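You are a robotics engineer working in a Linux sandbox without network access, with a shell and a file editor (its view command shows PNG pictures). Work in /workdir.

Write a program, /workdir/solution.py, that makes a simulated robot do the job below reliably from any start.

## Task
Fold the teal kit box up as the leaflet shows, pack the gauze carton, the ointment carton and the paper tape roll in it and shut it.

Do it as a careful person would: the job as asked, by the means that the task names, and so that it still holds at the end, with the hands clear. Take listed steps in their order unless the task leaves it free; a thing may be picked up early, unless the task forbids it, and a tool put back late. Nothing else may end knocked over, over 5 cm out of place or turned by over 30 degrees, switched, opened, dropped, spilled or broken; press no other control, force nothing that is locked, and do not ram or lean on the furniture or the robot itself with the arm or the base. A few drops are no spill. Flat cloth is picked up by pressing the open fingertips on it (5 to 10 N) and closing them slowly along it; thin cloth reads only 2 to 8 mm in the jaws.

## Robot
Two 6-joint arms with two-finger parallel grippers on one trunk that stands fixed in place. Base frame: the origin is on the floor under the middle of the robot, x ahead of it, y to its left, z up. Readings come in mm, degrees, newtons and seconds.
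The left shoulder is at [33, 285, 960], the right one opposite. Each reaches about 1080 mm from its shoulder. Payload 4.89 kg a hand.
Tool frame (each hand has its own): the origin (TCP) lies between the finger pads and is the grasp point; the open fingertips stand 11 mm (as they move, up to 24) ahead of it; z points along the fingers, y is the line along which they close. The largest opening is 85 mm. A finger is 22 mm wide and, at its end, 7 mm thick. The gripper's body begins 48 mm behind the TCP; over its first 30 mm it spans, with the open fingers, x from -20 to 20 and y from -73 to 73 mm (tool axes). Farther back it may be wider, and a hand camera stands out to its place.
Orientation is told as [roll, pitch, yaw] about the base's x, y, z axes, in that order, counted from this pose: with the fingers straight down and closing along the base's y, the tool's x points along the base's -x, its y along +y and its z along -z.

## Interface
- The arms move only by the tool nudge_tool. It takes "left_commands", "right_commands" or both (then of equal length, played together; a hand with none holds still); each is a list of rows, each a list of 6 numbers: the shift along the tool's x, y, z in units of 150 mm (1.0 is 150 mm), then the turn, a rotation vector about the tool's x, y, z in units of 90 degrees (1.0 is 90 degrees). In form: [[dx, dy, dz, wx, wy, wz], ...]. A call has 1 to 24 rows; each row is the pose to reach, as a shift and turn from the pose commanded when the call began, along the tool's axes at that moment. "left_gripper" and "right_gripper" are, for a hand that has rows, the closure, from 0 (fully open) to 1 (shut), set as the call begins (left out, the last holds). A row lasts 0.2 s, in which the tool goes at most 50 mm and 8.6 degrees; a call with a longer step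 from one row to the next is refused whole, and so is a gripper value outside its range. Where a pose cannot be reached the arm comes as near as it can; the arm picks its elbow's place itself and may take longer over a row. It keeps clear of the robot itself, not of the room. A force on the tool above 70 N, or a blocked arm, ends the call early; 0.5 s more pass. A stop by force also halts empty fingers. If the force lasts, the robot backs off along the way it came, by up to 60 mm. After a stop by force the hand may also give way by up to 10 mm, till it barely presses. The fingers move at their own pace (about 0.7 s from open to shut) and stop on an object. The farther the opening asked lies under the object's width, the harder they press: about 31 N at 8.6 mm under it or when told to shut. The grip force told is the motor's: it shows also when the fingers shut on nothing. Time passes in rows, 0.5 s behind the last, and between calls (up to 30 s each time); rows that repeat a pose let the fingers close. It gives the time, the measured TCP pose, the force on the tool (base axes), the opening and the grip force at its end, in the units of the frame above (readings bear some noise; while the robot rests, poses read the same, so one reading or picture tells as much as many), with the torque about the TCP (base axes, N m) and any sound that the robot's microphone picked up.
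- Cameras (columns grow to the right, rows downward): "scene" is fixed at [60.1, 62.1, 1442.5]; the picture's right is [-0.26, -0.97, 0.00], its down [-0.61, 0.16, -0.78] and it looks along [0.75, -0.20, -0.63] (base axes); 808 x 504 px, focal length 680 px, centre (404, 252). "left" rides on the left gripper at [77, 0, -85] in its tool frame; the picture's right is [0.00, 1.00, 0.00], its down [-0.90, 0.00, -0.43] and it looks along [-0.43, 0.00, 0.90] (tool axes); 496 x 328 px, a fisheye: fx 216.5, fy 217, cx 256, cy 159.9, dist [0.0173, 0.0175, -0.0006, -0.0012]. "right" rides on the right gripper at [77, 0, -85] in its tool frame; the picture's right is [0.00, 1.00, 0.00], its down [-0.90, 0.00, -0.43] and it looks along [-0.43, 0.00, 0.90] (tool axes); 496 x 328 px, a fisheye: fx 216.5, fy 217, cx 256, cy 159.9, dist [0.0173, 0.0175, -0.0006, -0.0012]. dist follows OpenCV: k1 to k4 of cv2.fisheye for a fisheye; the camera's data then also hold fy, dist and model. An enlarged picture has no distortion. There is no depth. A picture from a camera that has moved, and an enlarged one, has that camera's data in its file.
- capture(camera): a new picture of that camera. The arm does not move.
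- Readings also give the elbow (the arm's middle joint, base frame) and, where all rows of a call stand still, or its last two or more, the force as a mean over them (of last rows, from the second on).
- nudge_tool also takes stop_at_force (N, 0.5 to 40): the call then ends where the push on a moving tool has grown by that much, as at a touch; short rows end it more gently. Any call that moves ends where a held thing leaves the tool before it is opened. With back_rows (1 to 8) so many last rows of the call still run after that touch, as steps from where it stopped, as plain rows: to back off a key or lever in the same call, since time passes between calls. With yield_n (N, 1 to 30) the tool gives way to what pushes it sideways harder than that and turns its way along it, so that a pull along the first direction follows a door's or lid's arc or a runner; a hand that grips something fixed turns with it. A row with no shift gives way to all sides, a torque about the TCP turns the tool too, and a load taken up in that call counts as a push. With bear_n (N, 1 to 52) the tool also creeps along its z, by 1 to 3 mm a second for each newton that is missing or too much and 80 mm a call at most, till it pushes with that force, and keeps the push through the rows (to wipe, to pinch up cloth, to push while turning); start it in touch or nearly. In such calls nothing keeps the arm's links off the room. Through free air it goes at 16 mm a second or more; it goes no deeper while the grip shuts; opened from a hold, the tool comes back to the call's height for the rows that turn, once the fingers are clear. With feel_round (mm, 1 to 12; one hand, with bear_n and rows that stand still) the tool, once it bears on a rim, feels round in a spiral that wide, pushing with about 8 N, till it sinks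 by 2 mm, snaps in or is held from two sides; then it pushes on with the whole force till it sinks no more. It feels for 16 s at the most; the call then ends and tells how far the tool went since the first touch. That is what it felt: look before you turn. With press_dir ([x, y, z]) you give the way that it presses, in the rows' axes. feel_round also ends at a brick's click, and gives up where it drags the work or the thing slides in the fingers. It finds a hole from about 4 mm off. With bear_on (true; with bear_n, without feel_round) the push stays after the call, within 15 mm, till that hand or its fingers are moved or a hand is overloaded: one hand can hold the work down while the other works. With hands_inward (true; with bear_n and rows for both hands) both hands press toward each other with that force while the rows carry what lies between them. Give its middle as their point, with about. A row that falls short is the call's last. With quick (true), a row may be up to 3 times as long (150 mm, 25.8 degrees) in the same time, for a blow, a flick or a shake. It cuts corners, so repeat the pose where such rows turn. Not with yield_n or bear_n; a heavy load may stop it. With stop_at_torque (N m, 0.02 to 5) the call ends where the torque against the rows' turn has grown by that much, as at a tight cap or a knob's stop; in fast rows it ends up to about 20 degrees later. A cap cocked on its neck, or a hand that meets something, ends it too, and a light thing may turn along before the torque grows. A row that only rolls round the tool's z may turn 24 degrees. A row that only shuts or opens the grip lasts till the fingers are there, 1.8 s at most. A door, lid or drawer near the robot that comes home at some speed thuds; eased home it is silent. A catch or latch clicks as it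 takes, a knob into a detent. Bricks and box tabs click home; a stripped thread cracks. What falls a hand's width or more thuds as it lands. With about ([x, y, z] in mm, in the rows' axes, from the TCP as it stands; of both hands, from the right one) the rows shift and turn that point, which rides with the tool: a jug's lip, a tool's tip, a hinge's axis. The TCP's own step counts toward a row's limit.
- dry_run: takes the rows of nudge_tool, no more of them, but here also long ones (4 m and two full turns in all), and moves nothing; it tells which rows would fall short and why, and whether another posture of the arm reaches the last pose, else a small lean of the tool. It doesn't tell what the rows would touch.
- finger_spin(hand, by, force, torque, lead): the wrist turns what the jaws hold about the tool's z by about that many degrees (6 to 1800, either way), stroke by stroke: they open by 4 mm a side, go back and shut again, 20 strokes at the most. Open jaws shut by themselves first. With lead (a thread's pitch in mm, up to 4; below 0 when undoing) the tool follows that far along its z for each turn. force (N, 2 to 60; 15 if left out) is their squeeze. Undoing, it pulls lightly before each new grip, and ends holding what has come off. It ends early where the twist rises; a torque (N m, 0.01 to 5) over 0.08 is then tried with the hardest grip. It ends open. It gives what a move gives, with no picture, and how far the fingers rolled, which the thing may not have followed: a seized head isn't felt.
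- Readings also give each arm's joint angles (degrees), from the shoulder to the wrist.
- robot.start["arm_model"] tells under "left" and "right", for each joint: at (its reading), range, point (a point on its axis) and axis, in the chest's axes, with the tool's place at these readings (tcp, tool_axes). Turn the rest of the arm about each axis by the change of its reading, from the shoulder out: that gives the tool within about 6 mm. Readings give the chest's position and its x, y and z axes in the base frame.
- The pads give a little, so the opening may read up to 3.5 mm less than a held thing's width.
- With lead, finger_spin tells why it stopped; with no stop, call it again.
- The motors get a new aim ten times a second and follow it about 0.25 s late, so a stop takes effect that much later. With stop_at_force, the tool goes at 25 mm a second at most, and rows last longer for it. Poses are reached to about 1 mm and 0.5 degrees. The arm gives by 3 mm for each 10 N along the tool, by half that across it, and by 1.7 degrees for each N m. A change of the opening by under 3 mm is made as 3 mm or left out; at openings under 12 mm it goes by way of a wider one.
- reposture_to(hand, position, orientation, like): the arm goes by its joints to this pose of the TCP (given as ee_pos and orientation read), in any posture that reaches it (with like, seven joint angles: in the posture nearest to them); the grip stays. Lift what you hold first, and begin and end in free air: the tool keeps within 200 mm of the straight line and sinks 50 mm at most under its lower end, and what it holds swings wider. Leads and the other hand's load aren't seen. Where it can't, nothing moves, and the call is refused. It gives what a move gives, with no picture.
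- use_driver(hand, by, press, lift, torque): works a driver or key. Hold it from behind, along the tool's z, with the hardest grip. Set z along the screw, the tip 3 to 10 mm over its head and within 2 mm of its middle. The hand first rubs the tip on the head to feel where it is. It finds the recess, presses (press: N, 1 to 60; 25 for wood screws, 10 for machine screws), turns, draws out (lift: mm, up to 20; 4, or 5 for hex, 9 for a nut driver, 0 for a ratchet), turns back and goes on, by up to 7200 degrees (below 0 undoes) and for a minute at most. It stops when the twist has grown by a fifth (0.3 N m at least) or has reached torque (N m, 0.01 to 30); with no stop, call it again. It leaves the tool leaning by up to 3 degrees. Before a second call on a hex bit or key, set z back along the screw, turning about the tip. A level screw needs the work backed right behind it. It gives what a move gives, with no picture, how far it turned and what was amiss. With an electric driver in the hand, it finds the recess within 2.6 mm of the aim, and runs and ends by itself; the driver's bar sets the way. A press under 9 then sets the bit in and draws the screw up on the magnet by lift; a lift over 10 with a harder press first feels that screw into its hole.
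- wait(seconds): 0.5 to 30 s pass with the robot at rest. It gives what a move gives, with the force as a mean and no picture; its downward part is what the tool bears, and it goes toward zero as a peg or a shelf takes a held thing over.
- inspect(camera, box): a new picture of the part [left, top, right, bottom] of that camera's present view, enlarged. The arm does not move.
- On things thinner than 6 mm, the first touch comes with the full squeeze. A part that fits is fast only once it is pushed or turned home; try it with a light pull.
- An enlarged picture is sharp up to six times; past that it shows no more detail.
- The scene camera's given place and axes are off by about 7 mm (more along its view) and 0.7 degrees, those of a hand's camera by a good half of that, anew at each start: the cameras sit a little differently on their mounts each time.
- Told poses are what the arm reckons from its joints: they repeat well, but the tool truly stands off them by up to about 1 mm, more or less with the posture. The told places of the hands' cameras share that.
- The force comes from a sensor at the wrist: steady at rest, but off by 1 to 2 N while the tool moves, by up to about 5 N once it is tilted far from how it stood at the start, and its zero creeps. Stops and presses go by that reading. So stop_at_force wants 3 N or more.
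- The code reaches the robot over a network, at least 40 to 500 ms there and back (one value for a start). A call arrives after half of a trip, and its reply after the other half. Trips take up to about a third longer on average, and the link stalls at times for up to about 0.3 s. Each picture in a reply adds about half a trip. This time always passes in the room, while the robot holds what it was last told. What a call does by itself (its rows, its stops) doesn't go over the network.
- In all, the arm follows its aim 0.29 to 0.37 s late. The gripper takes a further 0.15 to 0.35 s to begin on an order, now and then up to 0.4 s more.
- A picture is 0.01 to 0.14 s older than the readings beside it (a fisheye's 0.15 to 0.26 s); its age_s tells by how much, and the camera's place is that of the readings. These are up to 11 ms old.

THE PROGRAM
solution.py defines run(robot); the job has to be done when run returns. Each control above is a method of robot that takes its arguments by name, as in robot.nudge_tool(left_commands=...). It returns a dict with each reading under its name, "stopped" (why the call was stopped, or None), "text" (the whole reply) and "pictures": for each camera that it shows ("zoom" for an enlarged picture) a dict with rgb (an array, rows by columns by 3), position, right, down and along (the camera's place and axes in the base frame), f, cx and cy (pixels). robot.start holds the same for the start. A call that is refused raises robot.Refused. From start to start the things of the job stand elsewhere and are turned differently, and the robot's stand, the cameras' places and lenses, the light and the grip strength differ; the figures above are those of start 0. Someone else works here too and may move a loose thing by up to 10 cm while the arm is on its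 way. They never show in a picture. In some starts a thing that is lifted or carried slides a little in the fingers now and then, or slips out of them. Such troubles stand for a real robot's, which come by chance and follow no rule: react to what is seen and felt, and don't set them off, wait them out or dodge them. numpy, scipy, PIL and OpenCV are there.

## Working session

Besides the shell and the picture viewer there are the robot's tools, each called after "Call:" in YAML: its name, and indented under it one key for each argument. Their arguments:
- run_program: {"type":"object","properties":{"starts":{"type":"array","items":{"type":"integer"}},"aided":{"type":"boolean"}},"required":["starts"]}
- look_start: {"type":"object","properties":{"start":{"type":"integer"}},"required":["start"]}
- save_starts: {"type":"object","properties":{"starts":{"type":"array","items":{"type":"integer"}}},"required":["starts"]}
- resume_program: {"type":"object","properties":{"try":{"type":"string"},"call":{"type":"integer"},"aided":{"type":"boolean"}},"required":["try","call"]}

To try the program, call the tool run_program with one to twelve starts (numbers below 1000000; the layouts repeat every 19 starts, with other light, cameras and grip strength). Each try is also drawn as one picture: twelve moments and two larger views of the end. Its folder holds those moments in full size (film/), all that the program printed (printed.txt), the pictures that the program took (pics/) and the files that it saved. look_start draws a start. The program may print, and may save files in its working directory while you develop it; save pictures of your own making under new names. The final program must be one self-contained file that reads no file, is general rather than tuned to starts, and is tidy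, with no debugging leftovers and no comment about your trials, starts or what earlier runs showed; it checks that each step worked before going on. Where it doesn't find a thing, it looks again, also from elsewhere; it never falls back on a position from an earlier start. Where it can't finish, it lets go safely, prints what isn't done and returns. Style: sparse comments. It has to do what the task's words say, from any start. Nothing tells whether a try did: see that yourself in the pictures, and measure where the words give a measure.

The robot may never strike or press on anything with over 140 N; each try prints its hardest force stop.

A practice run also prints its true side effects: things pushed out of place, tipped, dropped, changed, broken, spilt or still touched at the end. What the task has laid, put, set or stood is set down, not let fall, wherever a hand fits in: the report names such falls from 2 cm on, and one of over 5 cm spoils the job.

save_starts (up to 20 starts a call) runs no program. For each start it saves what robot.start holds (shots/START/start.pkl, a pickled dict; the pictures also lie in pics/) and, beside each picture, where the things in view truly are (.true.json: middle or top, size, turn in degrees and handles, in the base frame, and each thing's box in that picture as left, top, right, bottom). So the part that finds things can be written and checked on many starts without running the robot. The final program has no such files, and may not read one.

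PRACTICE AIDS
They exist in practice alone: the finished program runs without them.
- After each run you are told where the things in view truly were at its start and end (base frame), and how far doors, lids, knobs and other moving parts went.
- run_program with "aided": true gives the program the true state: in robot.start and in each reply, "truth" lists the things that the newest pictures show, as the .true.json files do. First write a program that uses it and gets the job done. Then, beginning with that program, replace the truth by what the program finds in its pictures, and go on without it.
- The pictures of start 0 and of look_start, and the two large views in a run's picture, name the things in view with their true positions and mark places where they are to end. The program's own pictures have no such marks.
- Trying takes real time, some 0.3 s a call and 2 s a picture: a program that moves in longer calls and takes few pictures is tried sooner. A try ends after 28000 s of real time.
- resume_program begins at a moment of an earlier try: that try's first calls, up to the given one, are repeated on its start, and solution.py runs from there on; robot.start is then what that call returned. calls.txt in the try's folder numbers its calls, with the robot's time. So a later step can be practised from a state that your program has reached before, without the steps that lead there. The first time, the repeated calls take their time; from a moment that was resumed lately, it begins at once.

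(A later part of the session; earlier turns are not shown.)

```bash
cd /workdir && cat sol/p3_view.py sol/p5_rig.py sol/p7_survey.py
```

```text
# ---------------------------------------------------------------- pictures

class View:
    """A picture with its camera; mount is the frame in which that camera's error is constant."""

    def __init__(self, camera, picture, mount, errors):
        self.camera, self.errors = camera, errors
        self.rgb = cv2.GaussianBlur(picture['rgb'].astype(np.float32), (0, 0), 0.8)
        self.told = frame(np.column_stack([picture[k] for k in ('right', 'down', 'along')]), picture['position'])
        self.mount = frame(mount, picture['position'])
        self.focal = np.array([picture['f'], picture.get('fy', picture['f'])])
        self.centre = np.array([picture['cx'], picture['cy']]) - 0.5
        self.fisheye = picture['dist'] if picture.get('model') == 'fisheye' else None

    def pose(self, error=None):
        error = self.errors[self.camera] if error is None else error
        return self.mount @ frame(rot(error[3:6]), error[:3]) @ np.linalg.inv(self.mount) @ self.told

    def eye(self):
        return self.pose()[:3, 3]

    def project(self, points, error=None):
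        T = self.pose(error)
        P = (np.asarray(points, float) - T[:3, 3]) @ T[:3, :3]
        if self.fisheye is None:
            return self.centre + self.focal * P[..., :2] / np.maximum(P[..., 2:], 1)
        off = np.arctan2(np.hypot(P[..., :1], P[..., 1:2]), P[..., 2:])
        return self.centre + self.focal * unit(P[..., :2]) * off * np.polyval([*self.fisheye[::-1], 1], off ** 2)

    def rays(self, pixels):
        m = (pixels - self.centre) / self.focal
        if self.fisheye is None:
            rays = np.concatenate([m, np.ones_like(m[..., :1])], -1)
        else:
            off = radius = np.linalg.norm(m, axis=-1, keepdims=True)
            for _ in range(4):
                off = radius / np.polyval([*self.fisheye[::-1], 1], off ** 2)
            rays = np.concatenate([unit(m) * np.sin(off), np.cos(off)], -1)
        return unit(rays) @ self.pose()[:3, :3].T

    def on_plane(self, pixels, height):
        rays, eye = self.rays(pixels), self.eye()
        return eye + rays * (height - eye[2]) / np.minimum(rays[..., 2:], -1e-3)

    def shows(self, pixels):
        inside = ((pixels > 3) & (pixels < np.array(self.rgb.shape[1::-1]) - 4)).all(-1)
        if self.fisheye is not None:
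            inside &= np.linalg.norm(pixels - self.centre, axis=-1) < 1.08 * self.focal[0]
        return inside

    def colours(self, pixels):
        flat = pixels.reshape(-1, 2).astype(np.float32)
        rows = np.resize(flat, (len(flat) // 1024 + 1, 1024, 2))
        found = cv2.remap(self.rgb, rows, None, cv2.INTER_LINEAR).reshape(-1, 3)[:len(flat)]
        return found.reshape(pixels.shape[:-1] + (3,))


def tealness(rgb):
    r, g, b = np.moveaxis(rgb, -1, 0)
    return (g - r - 1.5 * np.maximum(b - 1.2 * g, 0)) / (g + r + 25)


def rim_samples():
    """Points along the panels' outlines: panel index, place, outward direction, and whether it is a cut."""
    rows = []
    for index, panel in enumerate(PANELS.values()):
        for a, b, normal in zip(panel.corners, panel.ends, panel.normals):
            count = int(np.linalg.norm(b - a) / 5)
            for t in (np.arange(1, count) / count):
                p = a + t * (b - a)
                on_tab = NAMES[index] == 'inner' and normal[1] < -0.9 and 31 < abs(p[0]) < 70
                if not on_tab:
                    rows.append((index, p, normal, not any(o.holds(p + 0.5 * normal) for o in PANELS.values())))
    return [np.array(column) for column in zip(*rows)]


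def face_samples():
    flat = grid(np.arange(-132, 140, 24), np.arange(-165, 300, 20), [0])
    rows = [(index, p) for index, panel in enumerate(PANELS.values()) for p in flat[panel.holds(flat, -2)]]
    return [np.array(column) for column in zip(*rows)]


RIM_PANEL, RIM_POINT, RIM_OUT, RIM_CUT = rim_samples()
FACE_PANEL, FACE_POINT = face_samples()


def placed(box, panels, points):
    frames = np.array(list(box.frames().values()))[panels]
    return np.einsum('nij,nj->ni', frames[:, :3, :3], points) + frames[:, :3, 3]


def first_hit(box, eye, rays):
    """How far each ray goes till it meets the card."""
    nearest = np.full(len(rays), np.inf)
    for name, F in box.frames().items():
        start, along = (eye - F[:3, 3]) @ F[:3, :3], rays @ F[:3, :3]
        far = -start[2] / np.where(np.abs(along[:, 2]) < 1e-6, 1e-6, along[:, 2])
        hit = (far > 0) & PANELS[name].holds(start + far[:, None] * along, 0.5)
        nearest = np.where(hit, np.minimum(nearest, far), nearest)
    return nearest


def outline(box, view, names=NAMES):
    """The rim samples at which a teal face should end in this view, with their pixels and pixel normals."""
    eye = view.eye()
    chosen = np.isin(RIM_PANEL, [NAMES.index(n) for n in names])
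    panels, flat, out, cut = RIM_PANEL[chosen], RIM_POINT[chosen], RIM_OUT[chosen], RIM_CUT[chosen]
    middle = placed(box, panels, flat)
    facing = dot(placed(box, panels, flat + Z) - middle, unit(eye - middle))
    lift = SKIN * np.sign(facing)[:, None] * Z
    P = placed(box, panels, flat + lift)
    pixels, along, beyond, across = view.project(
        [P] + [placed(box, panels, flat + d) for d in (lift + np.cross(out, Z), lift + out, -lift)])
    normals = unit(along - pixels)[:, ::-1] * [1, -1]
    scale = dot(beyond - pixels, normals)
    normals *= np.sign(scale)[:, None]
    within = placed(box, panels, flat + lift - 2.5 * out) - eye
    seen = first_hit(box, eye, unit(within)) > np.linalg.norm(within, axis=1) - 2
    ends = np.isinf(first_hit(box, eye, view.rays(pixels + 4 * normals)))
    ends |= cut & (dot(across - pixels, normals) > 2)
    good = view.shows(pixels) & seen & ends & (np.abs(facing) > 0.12)
    return panels[good], (flat + lift)[good], pixels[good], normals[good]


def teal_ends(view, pixels, normals, reach):
    """Along each normal, where teal gives way to something else; NaN where it does not."""
    steps = np.arange(-reach - 3, reach + 3.1, 0.5)
    rgb = view.colours(pixels[:, None] + steps[:, None] * normals[:, None])
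    teal, green = tealness(rgb), rgb[..., 1] - rgb[..., 0]
    fall = green[:, 2:-6] - green[:, 6:-2]
    before, fall, after = fall[:, :-2], fall[:, 1:-1], fall[:, 2:]
    inner, outer, steps = teal[:, :-10], teal[:, 10:], steps[5:-5]
    edge = (inner > 0.1) & (outer < 0.65 * inner) & (fall > 4) & (fall >= before) & (fall >= after)
    best = np.arange(len(pixels)), (edge * fall / (1 + (steps / reach) ** 2)).argmax(1)
    finer = 0.25 * (after - before) / np.maximum(2 * fall - before - after, 1e-3)
    return np.where(edge, steps + finer, np.nan)[best]


def fit_box(box, views, hinges=(), reaches=(8, 5, 3, 2, 1.5), cameras=()):
    """Fits the box's place and the named hinges to the teal outline; with cameras, also their errors and the
    table's height. Reaches are in mm. Gives the box and the standard deviations of x, y, yaw and the hinges."""
    hinges, cameras = list(hinges), list(cameras)
    errors = views[0].errors
    first_error = 4 + len(hinges)
    prior = np.array([30, 30, 10, 20 if cameras else 1e-3] + [15] * len(hinges)
                     + [v for c in cameras for v in ([8] * 3 + [0.7] * 3 if c == 'scene' else [4] * 3 + [0.4] * 3)])

    def state(x):
        moved = box.moved((x[0], x[1], x[3]), x[2], {h: box.angles[h] + a for h, a in zip(hinges, x[4:])})
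        return moved, {c: errors[c] + e for c, e in zip(cameras, x[first_error:].reshape(-1, 6))}

    for reach in reaches:
        matches = []
        for view in views:
            panels, flat, pixels, normals = outline(box, view)
            if len(panels) > 5:
                size = np.linalg.norm(placed(box, panels, flat) - view.eye(), axis=1) / view.focal[0]
                found = teal_ends(view, pixels, normals, np.clip(reach / np.median(size), 2.5, 40))
                ok = np.isfinite(found)
                matches.append((view, panels[ok], flat[ok], normals[ok], (dot(pixels, normals) + found)[ok], size[ok]))
        if sum(len(m[1]) for m in matches) < 20:
            return box, prior[np.r_[:3, 4:first_error]]

        def misfit(x):
            moved, tried = state(x)
            return np.concatenate([(dot(v.project(placed(moved, panels, flat), tried.get(v.camera)), normals) - at) * size
                                   for v, panels, flat, normals, at, size in matches])

        r = misfit(0 * prior)
        J = np.column_stack([(misfit(0.01 * e) - r) / 0.01 for e in np.eye(len(prior))])
        noise = np.hypot(1.0, np.concatenate([m[5] for m in matches]))
        offset = np.r_[np.zeros(first_error), *(errors[c] for c in cameras)]
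        x = 0 * prior
        for _ in range(6):
            w = 1 / (1 + ((r + J @ x) / (0.4 * reach * noise)) ** 2) ** 2 / noise ** 2
            H = J.T @ (w[:, None] * J) + np.diag(prior ** -2)
            x = -np.linalg.solve(H, J.T @ (w * r) + offset / prior ** 2)
        box, tried = state(x)
        errors.update(tried)
    return box, np.sqrt(np.diag(np.linalg.inv(H)))[np.r_[:3, 4:first_error]]


def support(box, views, names=NAMES, reach=1.5):
    """How many of the outline's samples find their edge, and how many have teal or not within."""
    found = total = 0
    for view in views:
        panels, flat, pixels, normals = outline(box, view, names)
        if len(panels):
            size = np.median(np.linalg.norm(placed(box, panels, flat) - view.eye(), axis=1)) / view.focal[0]
            found += np.isfinite(teal_ends(view, pixels, normals, max(reach / size, 1.5))).sum()
            total += len(panels)
    return found, total


def search_box(box, views, radius, yaws):
    """The place near this box at which most of its faces fall on teal."""
    shifts = grid(*[span(-radius, radius, 12)] * 2, [0])
    best = []
    for yaw in yaws:
        points = placed(box.moved(yaw=yaw), FACE_PANEL, FACE_POINT) + shifts[:, None]
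        score = 0
        for view in views:
            score += np.clip(tealness(view.colours(view.project(points))), -0.05, 0.2).sum(1)
        best.append((score.max(), yaw, tuple(shifts[score.argmax()])))
    _, yaw, shift = max(best)
    return box.moved(shift, yaw)


def teal_patch(view, height):
    """The middle of the largest teal patch, taken to lie on the table, or None."""
    mask = cv2.morphologyEx((tealness(view.rgb) > 0.17).astype(np.uint8), cv2.MORPH_OPEN, np.ones((5, 5), np.uint8))
    count, labels, stats, _ = cv2.connectedComponentsWithStats(mask)
    if count < 2:
        return None
    pixels = np.argwhere(labels == 1 + stats[1:, cv2.CC_STAT_AREA].argmax())[::7, ::-1]
    return np.median(view.on_plane(pixels.astype(float), height), axis=0)


# ---------------------------------------------------------------- moving

REST = np.array([-15.0, -8, 92, 84, 90, 0])


class Slipped(Failed):
    """A held thing left the fingers."""


class Rig:
    """The robot's controls, in poses of the room."""

    def __init__(self, robot):
        self.robot, self.reading = robot, robot.start
        self.aim = {h: self.pose(h) for h in HANDS}
        self.target = dict(self.aim)
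        self.opening = {h: min(self.width(h), WIDEST) for h in HANDS}
        self.load = {h: () for h in HANDS}
        self.heard = ''
        self.errors = {camera: np.zeros(6) for camera in ('scene', *HANDS)}
        self.first_pose = dict(self.aim)
        self.first_view = {c: self.view(c, robot.start['pictures'].get(c) or robot.capture(camera=c)['pictures'][c])
                           for c in self.errors}

    def pose(self, hand):
        R = Rotation.from_euler('xyz', self.reading[hand + '_orientation'], degrees=True).as_matrix()
        return frame(R @ DOWN, self.reading[hand + '_ee_pos'])

    def force(self, hand):
        return np.array(self.reading[hand + '_force'], float)

    def width(self, hand):
        return self.reading[hand + '_grip_width']

    def note(self, reply):
        self.reading = reply
        self.heard += ' '.join(line for line in reply['text'].splitlines() if line.startswith('heard'))
        return reply

    def wait(self, seconds):
        self.note(self.robot.wait(seconds=seconds))

    def view(self, camera, picture):
        return View(camera, picture, self.pose(camera)[:3, :3] if camera in HANDS else np.eye(3), self.errors)

    def look(self, camera, points=None):
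        """A picture; with points, enlarged on them, or None where they are out of sight."""
        if points is None:
            return self.view(camera, self.robot.capture(camera=camera)['pictures'][camera])
        lens = self.first_view[camera]
        if camera in HANDS:
            points = apply(self.first_pose[camera] @ np.linalg.inv(self.pose(camera)), points)
        pixels = lens.project(points)
        pixels = pixels[lens.shows(pixels)]
        if len(pixels) < 4:
            return None
        size = np.array(lens.rgb.shape[1::-1])
        middle, half = (pixels.max(0) + pixels.min(0)) / 2, np.ptp(pixels, axis=0) / 2 + 12
        if (half > 0.36 * size).any():
            return self.look(camera)
        half = size * max((half / size).max(), 0.125)
        middle = np.clip(middle, half, size - half)
        reply = self.robot.inspect(camera=camera, box=[int(v) for v in (*(middle - half), *(middle + half))])
        return self.view(camera, reply['pictures']['zoom'])

    def rows(self, keys, step, turn):
        """Key poses of both hands, filled in so that no step is too long, each with its key's number."""
        rows, last = [], self.aim
        for number, key in enumerate(keys):
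            count = max(1, *(int(np.ceil(np.max(np.divide(gap(last[h], key[h]), (step, turn))))) for h in HANDS))
            rows += [(number, {h: blend(last[h], key[h], (k + 1) / count) for h in HANDS}) for k in range(count)]
            last = key
        return rows

    def move(self, paths, step=10.0, turn=6.0, rest=0, grip=None, **options):
        """Takes the hands through their poses together; a hand without a path keeps its target."""
        paths = {h: np.reshape(paths.get(h, self.target[h]), (-1, 4, 4)) for h in HANDS}
        keys = [{h: p[min(k, len(p) - 1)] for h, p in paths.items()} for k in range(max(map(len, paths.values())) + rest)]
        self.target = dict(keys[-1])
        self.opening.update(grip or {})
        grips = {h + '_gripper': float(1 - opening / WIDEST) for h, opening in (grip or {}).items()}
        rows, stops = self.rows(keys, step, turn), 0
        while rows:
            part, rows = rows[:24], rows[24:]
            commands = {}
            for h in HANDS:
                steps = [np.linalg.inv(self.aim[h]) @ row[h] for _, row in part]
                commands[h + '_commands'] = [[*(S[:3, 3] / 150), *(rotvec(S[:3, :3]) / 90)] for S in steps]
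            stop = self.note(self.robot.nudge_tool(**commands, **grips, **options))['stopped']
            self.aim, grips = dict(part[-1][1]), {}
            if not stop:
                continue
            self.aim = {h: self.pose(h) for h in HANDS}
            stops += 1
            if 'left the tool' in stop and not any(self.load.values()) and stops < 5:
                done = int(stop.split('row ')[1].split()[0].strip(':,'))
                rows = self.rows(keys[part[min(done, len(part)) - 1][0]:], step, turn)
                continue
            self.target = dict(self.aim)
            if 'as was asked' in stop:
                return True
            raise (Slipped if 'left the tool' in stop else Failed)(stop.split(';')[0])
        return False

    def grip(self, hand, opening):
        if abs(opening - self.opening[hand]) > 0.5:
            self.move({}, rest=4, grip={hand: opening})

    def settle(self, hands=HANDS):
        """In free air: the measured pose is what has been commanded."""
        for hand in hands:
            self.aim[hand] = self.pose(hand)
            distance, angle = gap(self.aim[hand], self.target[hand])
            if distance > 20 or angle > 6:
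                self.target[hand] = self.aim[hand]
                raise Failed(f'the {hand} hand did not get to its place')

    def posture(self, hand, poses=None):
        return Posture(hand, self.target[hand] if poses is None else poses, self.opening[hand], self.load[hand])

    def route(self, hand, start, goal, other, blocks):
        """A path by the joints from pose to pose that keeps clear of the blocks and the other arm, or None."""
        other = self.posture(OTHER[hand], other)

        def room(poses):
            arm = self.posture(hand, poses)
            return np.minimum(np.minimum(arm.room(blocks), arm.own_room()),
                              ball_gaps(arm.balls, arm.radii, other.balls, other.radii) - 10)

        ends = joints(hand, np.array([start, goal]))
        first, last = room(np.array([start, goal]))
        if last < -3:
            return None
        random = np.random.default_rng(0)
        lifts = sorted(itertools.product((0, 50, 110, 190), repeat=2), key=sum)
        for k in range(120):
            up = lifts[k] if k < len(lifts) else lifts[random.integers(len(lifts))]
            raised = joints(hand, np.array([shifted(start, up[0] * Z), shifted(goal, up[1] * Z)]))
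            raised[:, 2] = np.maximum(raised[:, 2], np.minimum(ends[:, 2], 15))
            via = [] if k < len(lifts) else [raised.mean(0) + random.normal([0, -10, -5, -10, 0, 0], 15)]
            stations = np.array([ends[0], raised[0], *via, raised[1], ends[1]])
            if (np.minimum(stations - JOINT_LOW, JOINT_HIGH - stations)[1:-1] < -2).any():
                continue
            q = np.vstack([np.linspace(a, b, int(np.max(np.abs(b - a) * [1, 1, 1, 0.6, 0.6, 0.3]) / 1.5) + 2)[1:]
                           for a, b in zip(stations, stations[1:])])
            poses = chain(hand, q)[0]
            away = np.linalg.norm(poses[:, None, :3, 3] - [start[:3, 3], goal[:3, 3]], axis=-1)
            needed = np.minimum(25, ([first - 4, last - 4] + 0.15 * away).min(1))
            if (room(poses) >= needed).all():
                return thinned(poses)
        return None

    def travel(self, goals, blocks):
        """Brings the hands to their goals, one after the other; one that is in the way goes to rest first."""
        goals = [(h, T) for h, T in goals.items() if max(gap(self.target[h], T)) > 0.5]
        asides = [[]] + [[(h, chain(h, REST)[0])] for h in HANDS]
        asides += [asides[1] + asides[2], asides[2] + asides[1]]
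        named = dict(goals)
        for aside, order in itertools.product(asides, itertools.permutations(goals)):
            poses, legs = dict(self.target), []
            for hand, goal in aside + list(order):
                path = self.route(hand, poses[hand], goal, poses[OTHER[hand]], blocks)
                if path is None:
                    break
                poses[hand] = goal
                legs.append((hand, path))
            else:
                for hand, path in legs:
                    self.move({hand: path}, step=48, turn=8.4, rest=2)
                    self.settle([hand])
                return
        raise Failed(f"no free way for the {' and '.join(named)} hand")


def thinned(poses):
    """As few of the poses as keep each step within one row."""
    kept = [poses[0]]
    for pose, following in zip(poses, poses[1:]):
        distance, angle = gap(kept[-1], following)
        if distance > 42 or angle > 8:
            kept.append(pose)
    return np.array(kept + [poses[-1]])


# ---------------------------------------------------------------- choosing among ways to do a move

def tilt(spin, lean_x=0.0, lean_y=0.0):
    """Fingers down, the camera to -x at spin 0; the wrist leans toward +x and +y."""
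    return rot([-lean_y, lean_x, 0]) @ rot(spin * Z) @ DOWN


def tool(point, R, anchor=(0, 0, 24)):
    return frame(R, np.asarray(point, float) - R @ anchor)


def strain(room, comfort):
    return np.where(room < 0, 1e3, 10 * np.clip(1 - room / comfort, 0, 1) ** 2)


class Ways:
    """Ways for one hand to do a move: paths of equal length, each with a cost and the choices that made it."""

    def __init__(self, make, choices, opening=0.0):
        self.make, self.opening = make, opening
        self.choices = [c[:-1] for c in choices]
        self.costs = np.array([c[-1] for c in choices], float)
        self.paths = np.array([make(*c) for c in self.choices])

    def rated(self, hand, T, walls, blocks, keep, load=()):
        """The best of them for this hand: their costs, numbers and postures.
        The finger pads may touch the blocks, but not the walls."""
        poses = in_room(T, self.paths)
        q = joints(hand, poses)
        slack = np.minimum(q - JOINT_LOW, JOINT_HIGH - q).min((1, 2))
        jump = np.abs(np.diff(q[..., 5])).max(1, initial=0) > 150
        costs = self.costs + strain(slack, 20) + 1e3 * jump
        numbers = np.flatnonzero(costs < 1e3)
        if not len(numbers):
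            return [], [], None
        arm = Posture(hand, poses[numbers], self.opening, load)
        costs = (costs[numbers] + strain(arm.own_room().min(1), 40) + strain(arm.room(walls).min(1), 30)
                 + strain(arm.room(blocks, PADS).min(1), 10))
        best = [k for k in np.argsort(costs)[:keep] if costs[k] < 1e3]
        return costs[best], numbers[best], Posture(hand, poses[numbers[best]], self.opening, load) if best else None


def aimed(target, distance, R):
    """The tool pose whose camera has the target in the clear part of its picture."""
    return tool(target, R, np.array([77, 0, -85]) + distance * unit(np.array([-0.14, 0, 1])))

def run(robot):
    import pickle
    rig=Rig(robot); views=list(rig.first_view.values()); raw=[]
    c=teal_patch(views[0],740)
    box=search_box(Box(frame(p=c)),views,110,range(0,360,8))
    box,_=fit_box(box,views,reaches=(20,12,8,5,3,2),cameras=rig.errors)
    mid=apply(box.T,[0,55,0])
    roof=[block(frame(p=mid),(-2000,-2000,-500),(2000,2000,215))]
    roof=[block(frame(p=[0,0,mid[2]]),(350,-2000,-500),(2000,2000,215))]
    for hand in HANDS:
        rig.travel({OTHER[hand]:chain(OTHER[hand],REST)[0]},roof)
        rig.grip(hand,0)
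        ways=Ways(lambda s,lx,ly:[aimed(mid,400,tilt(s,lx,ly))],[(s,lx,ly,0) for s in range(0,360,30) for lx in (-30,-15,0,15) for ly in (-30,-15,0,15,30) if np.hypot(lx,ly)<35])
        costs,numbers,arm=ways.rated(hand,np.eye(4),roof,[],300)
        ok=(costs<8)&(np.abs(arm.q[:,0,5])<110)
        poses=arm.poses[ok,0]; chosen=[rig.pose(hand)]
        for k in range(3):
            far=[min(gap(P,C)[1]+2*np.degrees(np.arccos(np.clip(P[:3,2]@C[:3,2],-1,1))) for C in chosen) for P in poses]
            chosen.append(poses[np.argmax(far)])
        print(hand,len(poses))
        for P in sorted(chosen[1:],key=lambda P:joints(hand,P)[5]):
            rig.travel({hand:P},roof); views.append(rig.look(hand)); print(np.round(joints(hand,P)),np.round(P[:3,3]))
    rig.travel({h:chain(h,REST)[0] for h in HANDS},roof)
    views.append(rig.look('scene')); views.append(rig.look('scene',box.corners()))
    box,sd=fit_box(box,views,reaches=(8,5,3,2,1.5),cameras=rig.errors)
    print(box.T[:3,3].round(1),round(heading(box.T[:3,0]),1),sd.round(2),[support(box,[v]) for v in views])
    pickle.dump([dict(v.__dict__,rgb=v.rgb.round().astype(np.uint8)) for v in views],open('views.pkl','wb'))
```

```bash
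cd /workdir && cat lib0.py
```

```text
import numpy as np, cv2
from scipy.spatial.transform import Rotation as Rot
R0=np.diag([-1.,1,-1])
def rv(v): return Rot.from_rotvec(np.radians(v)).as_matrix()
def rz(a): return rv([0,0,a])
def ang(A,B): return np.degrees(Rot.from_matrix(A.T@B).magnitude())
np.set_printoptions(suppress=True,linewidth=200)
class Bot:
    def __init__(s,robot):
        s.r=robot; s.last=robot.start; s.T={}; s.cmd={}; s.n=0; s.sc=None
        s.take(robot.start)
        for h in ('left','right'): s.cmd[h]=s.pose(h)
    def take(s,d):
        if 'left_ee_pos' in d: s.last=d
        for l in d.get('text','').split('\n'):
            if any(w in l.lower() for w in ('sound','click','thud','heard')): print('  >>',l[:100])
        t=d.get('truth')
        if t:
            if isinstance(t,dict): t=t.get('things',t)
            for x in t: s.T[x['name']]=x
        return d
    def pose(s,h):
        return np.array(s.last[h+'_ee_pos'],float),Rot.from_euler('xyz',s.last[h+'_orientation'],degrees=True).as_matrix()@R0
    def force(s,h): return np.array(s.last[h+'_force'],float)
    def go(s,left=None,right=None,lg=None,rg=None,step=40,turn=8,hold=0,**kw):
        W={h:(w if isinstance(w,list) else [w]) for h,w in (('left',left),('right',right)) if w is not None}
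        for h,g in (('left',lg),('right',rg)):
            if g is not None and h not in W: W[h]=[s.cmd[h]]
        for h in W:
            if np.linalg.norm(s.force(h))<5.5 and np.linalg.norm(s.pose(h)[0]-s.cmd[h][0])>3: s.cmd[h]=s.pose(h)
        n=max(len(w) for w in W.values())
        P={h:[] for h in W}; cur={h:s.cmd[h] for h in W}
        for i in range(n):
            tg={h:W[h][min(i,len(W[h])-1)] for h in W}
            k=max(1,max(int(np.ceil(max(np.linalg.norm(tg[h][0]-cur[h][0])/step,ang(cur[h][1],tg[h][1])/turn)-1e-6)) for h in W))
            for h in W:
                w=Rot.from_matrix(cur[h][1].T@tg[h][1]).as_rotvec()
                for j in range(1,k+1):
                    P[h].append((cur[h][0]+(tg[h][0]-cur[h][0])*j/k,cur[h][1]@Rot.from_rotvec(w*j/k).as_matrix()))
            cur=tg
        for h in W:
            P[h]+=[P[h][-1]]*hold; k=np.array([ik(h,*q) for q in P[h]])
            if k[:,0].max()>795 or k[:,1].min()<15: print('  reach',h,k[:,0].max().round(),k[:,1].min().round())
        N=len(next(iter(P.values())))
        for a in range(0,N,24):
            args=dict(kw)
            for h in W:
                p,R=s.cmd[h]
                args[h+'_commands']=[list(R.T@(q-p)/150)+list(np.degrees(Rot.from_matrix(R.T@Q).as_rotvec())/90) for q,Q in P[h][a:a+24]]
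                g=lg if h=='left' else rg
                if g is not None and a==0: args[h+'_gripper']=float(g)
            d=s.take(s.r.nudge_tool(**args)); s.n+=1
            for h in W: s.cmd[h]=P[h][a:a+24][-1]
            if d['stopped']:
                print('  stopped:',d['stopped'][:70])
                for h in W: s.cmd[h]=s.pose(h)
                if 'limit' in d['stopped']: s.cap(); print(s.angles()); raise SystemError('force')
                if 'left the tool' in d['stopped'] and not kw:
                    return s.go(**{h:W[h][-1] for h in W},step=step,turn=turn,hold=hold)
                break
        for h in W:
            e=np.linalg.norm(s.pose(h)[0]-s.cmd[h][0]); ea=ang(s.pose(h)[1],s.cmd[h][1])
            if (e>6 or ea>3) and np.linalg.norm(s.force(h))<8: print('  off',h,round(e,1),round(ea,1),[l for l in d['text'].split('\n') if not l.startswith(("left_","right_","chest","time","left joints","right joints"))])
        return d
    def sync(s):
        for h in s.cmd: s.cmd[h]=s.pose(h)
    def cap(s,cam='scene'): return s.take(s.r.capture(camera=cam))
    def zoom(s,P,w=200,cam='scene'):
        c=s.sc=s.sc or s.r.start['pictures'].get('scene') or s.cap()['pictures']['scene']
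        Q=np.array(P)-np.array(c['position']); z=Q@np.array(c['along'])
        u=c['cx']+c['f']*(Q@np.array(c['right']))/z; v=c['cy']+c['f']*(Q@np.array(c['down']))/z
        r=w*c['f']/z
        return s.take(s.r.inspect(camera='scene',box=[int(max(0,u-r)),int(max(0,v-r*.62)),int(min(808,u+r)),int(min(504,v+r*.62))]))
    def angles(s):
        return ' '.join(f"{''.join(w[0] for w in n.split()[3:]) if n!='teal kit box lid' else 'lid'}={t['now']:.0f}" for n,t in sorted(s.T.items()) if 'now' in t and abs(t['now'])>0.5)+f" box {s.T['teal kit box']['centre']} {s.T['teal kit box']['yaw']} t{s.T['teal kit box']['tilt']}"
class Frame:
    def __init__(s,b,o,yaw): s.b=b; s.o=np.array([o[0],o[1],740.]); s.B=rz(yaw)
    def W(s,p,R,off=(0,0,24)):
        "pose with the tool point off at box point p; R in box axes"
        R=s.B@R; return (s.o+s.B@np.array(p,float)-R@np.array(off,float),R)
    def F(s,h): return (s.B.T@s.b.force(h)).round(1)
    def L(s,h,off=(0,0,24)): p,R=s.b.pose(h); return (s.B.T@(p+R@np.array(off,float)-s.o)).round(1)
    def rep(s,t='',off=(0,0,24)): print(t,'R',s.L('right',off),s.F('right'),'L',s.L('left'),s.F('left'))
    def see(s,p=(0,0,0),w=200): s.b.zoom(s.o+s.B@np.array(p,float),w); print('    ',s.b.angles())
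def ori(spin,lx=0,ly=0):
    "spin 0: camera to box -x; lx, ly: the wrist leans toward box +x, +y"
    return rv([-ly,lx,0])@rz(spin)@R0
def boxf(b):
    t=b.T['teal kit box']; return Frame(b,t['centre'],t['yaw'])
def arc_pose(f,sg,th,lean,ly=0,y=0,s=16,hx=91.5,L=48):
    "closed finger, narrow side, under a flap hinged at x=sg*hx"
    a=np.radians(th); ph=np.radians(90-lean)
    e=np.array([np.cos(a),np.sin(a)]); n=np.array([np.sin(a),-np.cos(a)])
    p=(L*e-s*np.array([np.cos(ph),np.sin(ph)]) if a<ph else (L-s)*e)+1.4*n+[hx,1.4]
    R=rv([0,sg*lean,0])@rv([-ly,0,0])@rz(180 if sg>0 else 0)@R0
    return f.W((sg*p[0],y,p[1]),R,(-11,0,24))
def ear_pose(f,sx,sy,th,lx=0,ly=0,r=38,z=14,wall=84):
    "closed finger on the outer face of an ear"
    a=np.radians(th); hx=91.5+26*np.cos(np.radians(wall))
    e=np.array([-np.sin(a),np.cos(a)]); n=np.array([np.cos(a),np.sin(a)])
    p=np.array([hx,70.7])+r*e+n*(1.4+11*abs(n[0])+7*abs(n[1]))
    return f.W((sx*p[0],sy*p[1],z),ori(180 if sx>0 else 0,lx,ly))

def fr_pose(f,p,lean,x,lx=0):
    "closed finger, narrow side facing +y, its tip edge at (y,z)=p, wrist leaning to -y"
    return f.W((x,p[0],p[1]),rv([lean,0,0])@rv([0,lx,0])@rz(90)@R0,(-11,0,24))
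def fr_arc(th,lean,L=100,s=16):
    a=np.radians(th); ph=np.radians(90-lean)
    e=np.array([np.cos(a),np.sin(a)]); n=np.array([np.sin(a),-np.cos(a)])
    p=(L*e-s*np.array([np.cos(ph),np.sin(ph)]) if a<ph else (L-s)*e)+1.4*n+[74,1.4]
    return (-p[0],p[1])
def up(b,h,d=70): p,R=b.cmd[h]; return (p+[0,0,d],R)

def lift_pose(f,sy,th,r=36,L=60,depth=18,xe=91.5,spin=0,hy=74):
    a=np.radians(th); e=np.array([np.cos(a),np.sin(a)]); n=np.array([np.sin(a),-np.cos(a)])
    c=np.array([hy,1.4])+r*e+n*(1.4+7*abs(np.sin(a))+11/np.sin(np.radians(L))*abs(np.cos(a)))
    return f.W((xe,sy*c[0],c[1]),ori(spin,L),(0,0,24-depth))
def ik(h,p,R,chest=np.array([0,0,960.])):
    s=1 if h=='left' else -1
    b=chest+[60,420*s,0]; z=R[:,2]; W=p-242*z; d=W-b
    rho=np.hypot(d[0],d[1]); az=np.arctan2(d[1],d[0])+s*np.arcsin(min(1,134/rho))
    r=np.array([np.cos(az),np.sin(az),0]); m=np.array([-r[1],r[0],0])
    a=np.cross(z,m); sn=np.linalg.norm(a); a/=sn
    W4=W-100*a; u,v=(W4-b)@r,(W4-b)[2]
    return np.hypot(u,v),np.degrees(np.arcsin(min(sn,1)))

def flap_pose(f,o,out,th,L,lean,side=0,s=14,spin=0):
    "finger under a flap hinged at o that lies along out; wrist leans outward by lean and along the hinge by side"
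    out=np.array([*out,0.]); up_=np.array([0,0,1.]); ax=np.cross(up_,out)
    a=np.radians(th); ph=np.radians(90-lean)
    e=np.array([np.cos(a),np.sin(a)]); n=np.array([np.sin(a),-np.cos(a)])
    p=(L*e-s*np.array([np.cos(ph),np.sin(ph)]) if a<ph else (L-s)*e)+1.4*n
    R=rv(ax*lean)@rv(-out*side)@rz(np.degrees(np.arctan2(out[1],out[0]))+180+spin)@R0
    ox=-11 if spin==0 else 11
    if th>90+lean+30: ox=ox*max(-1,1-(th-120-lean)/10)
    return f.W(np.array([*o,1.4])+out*p[0]+up_*p[1],R,(ox,0,24))
```

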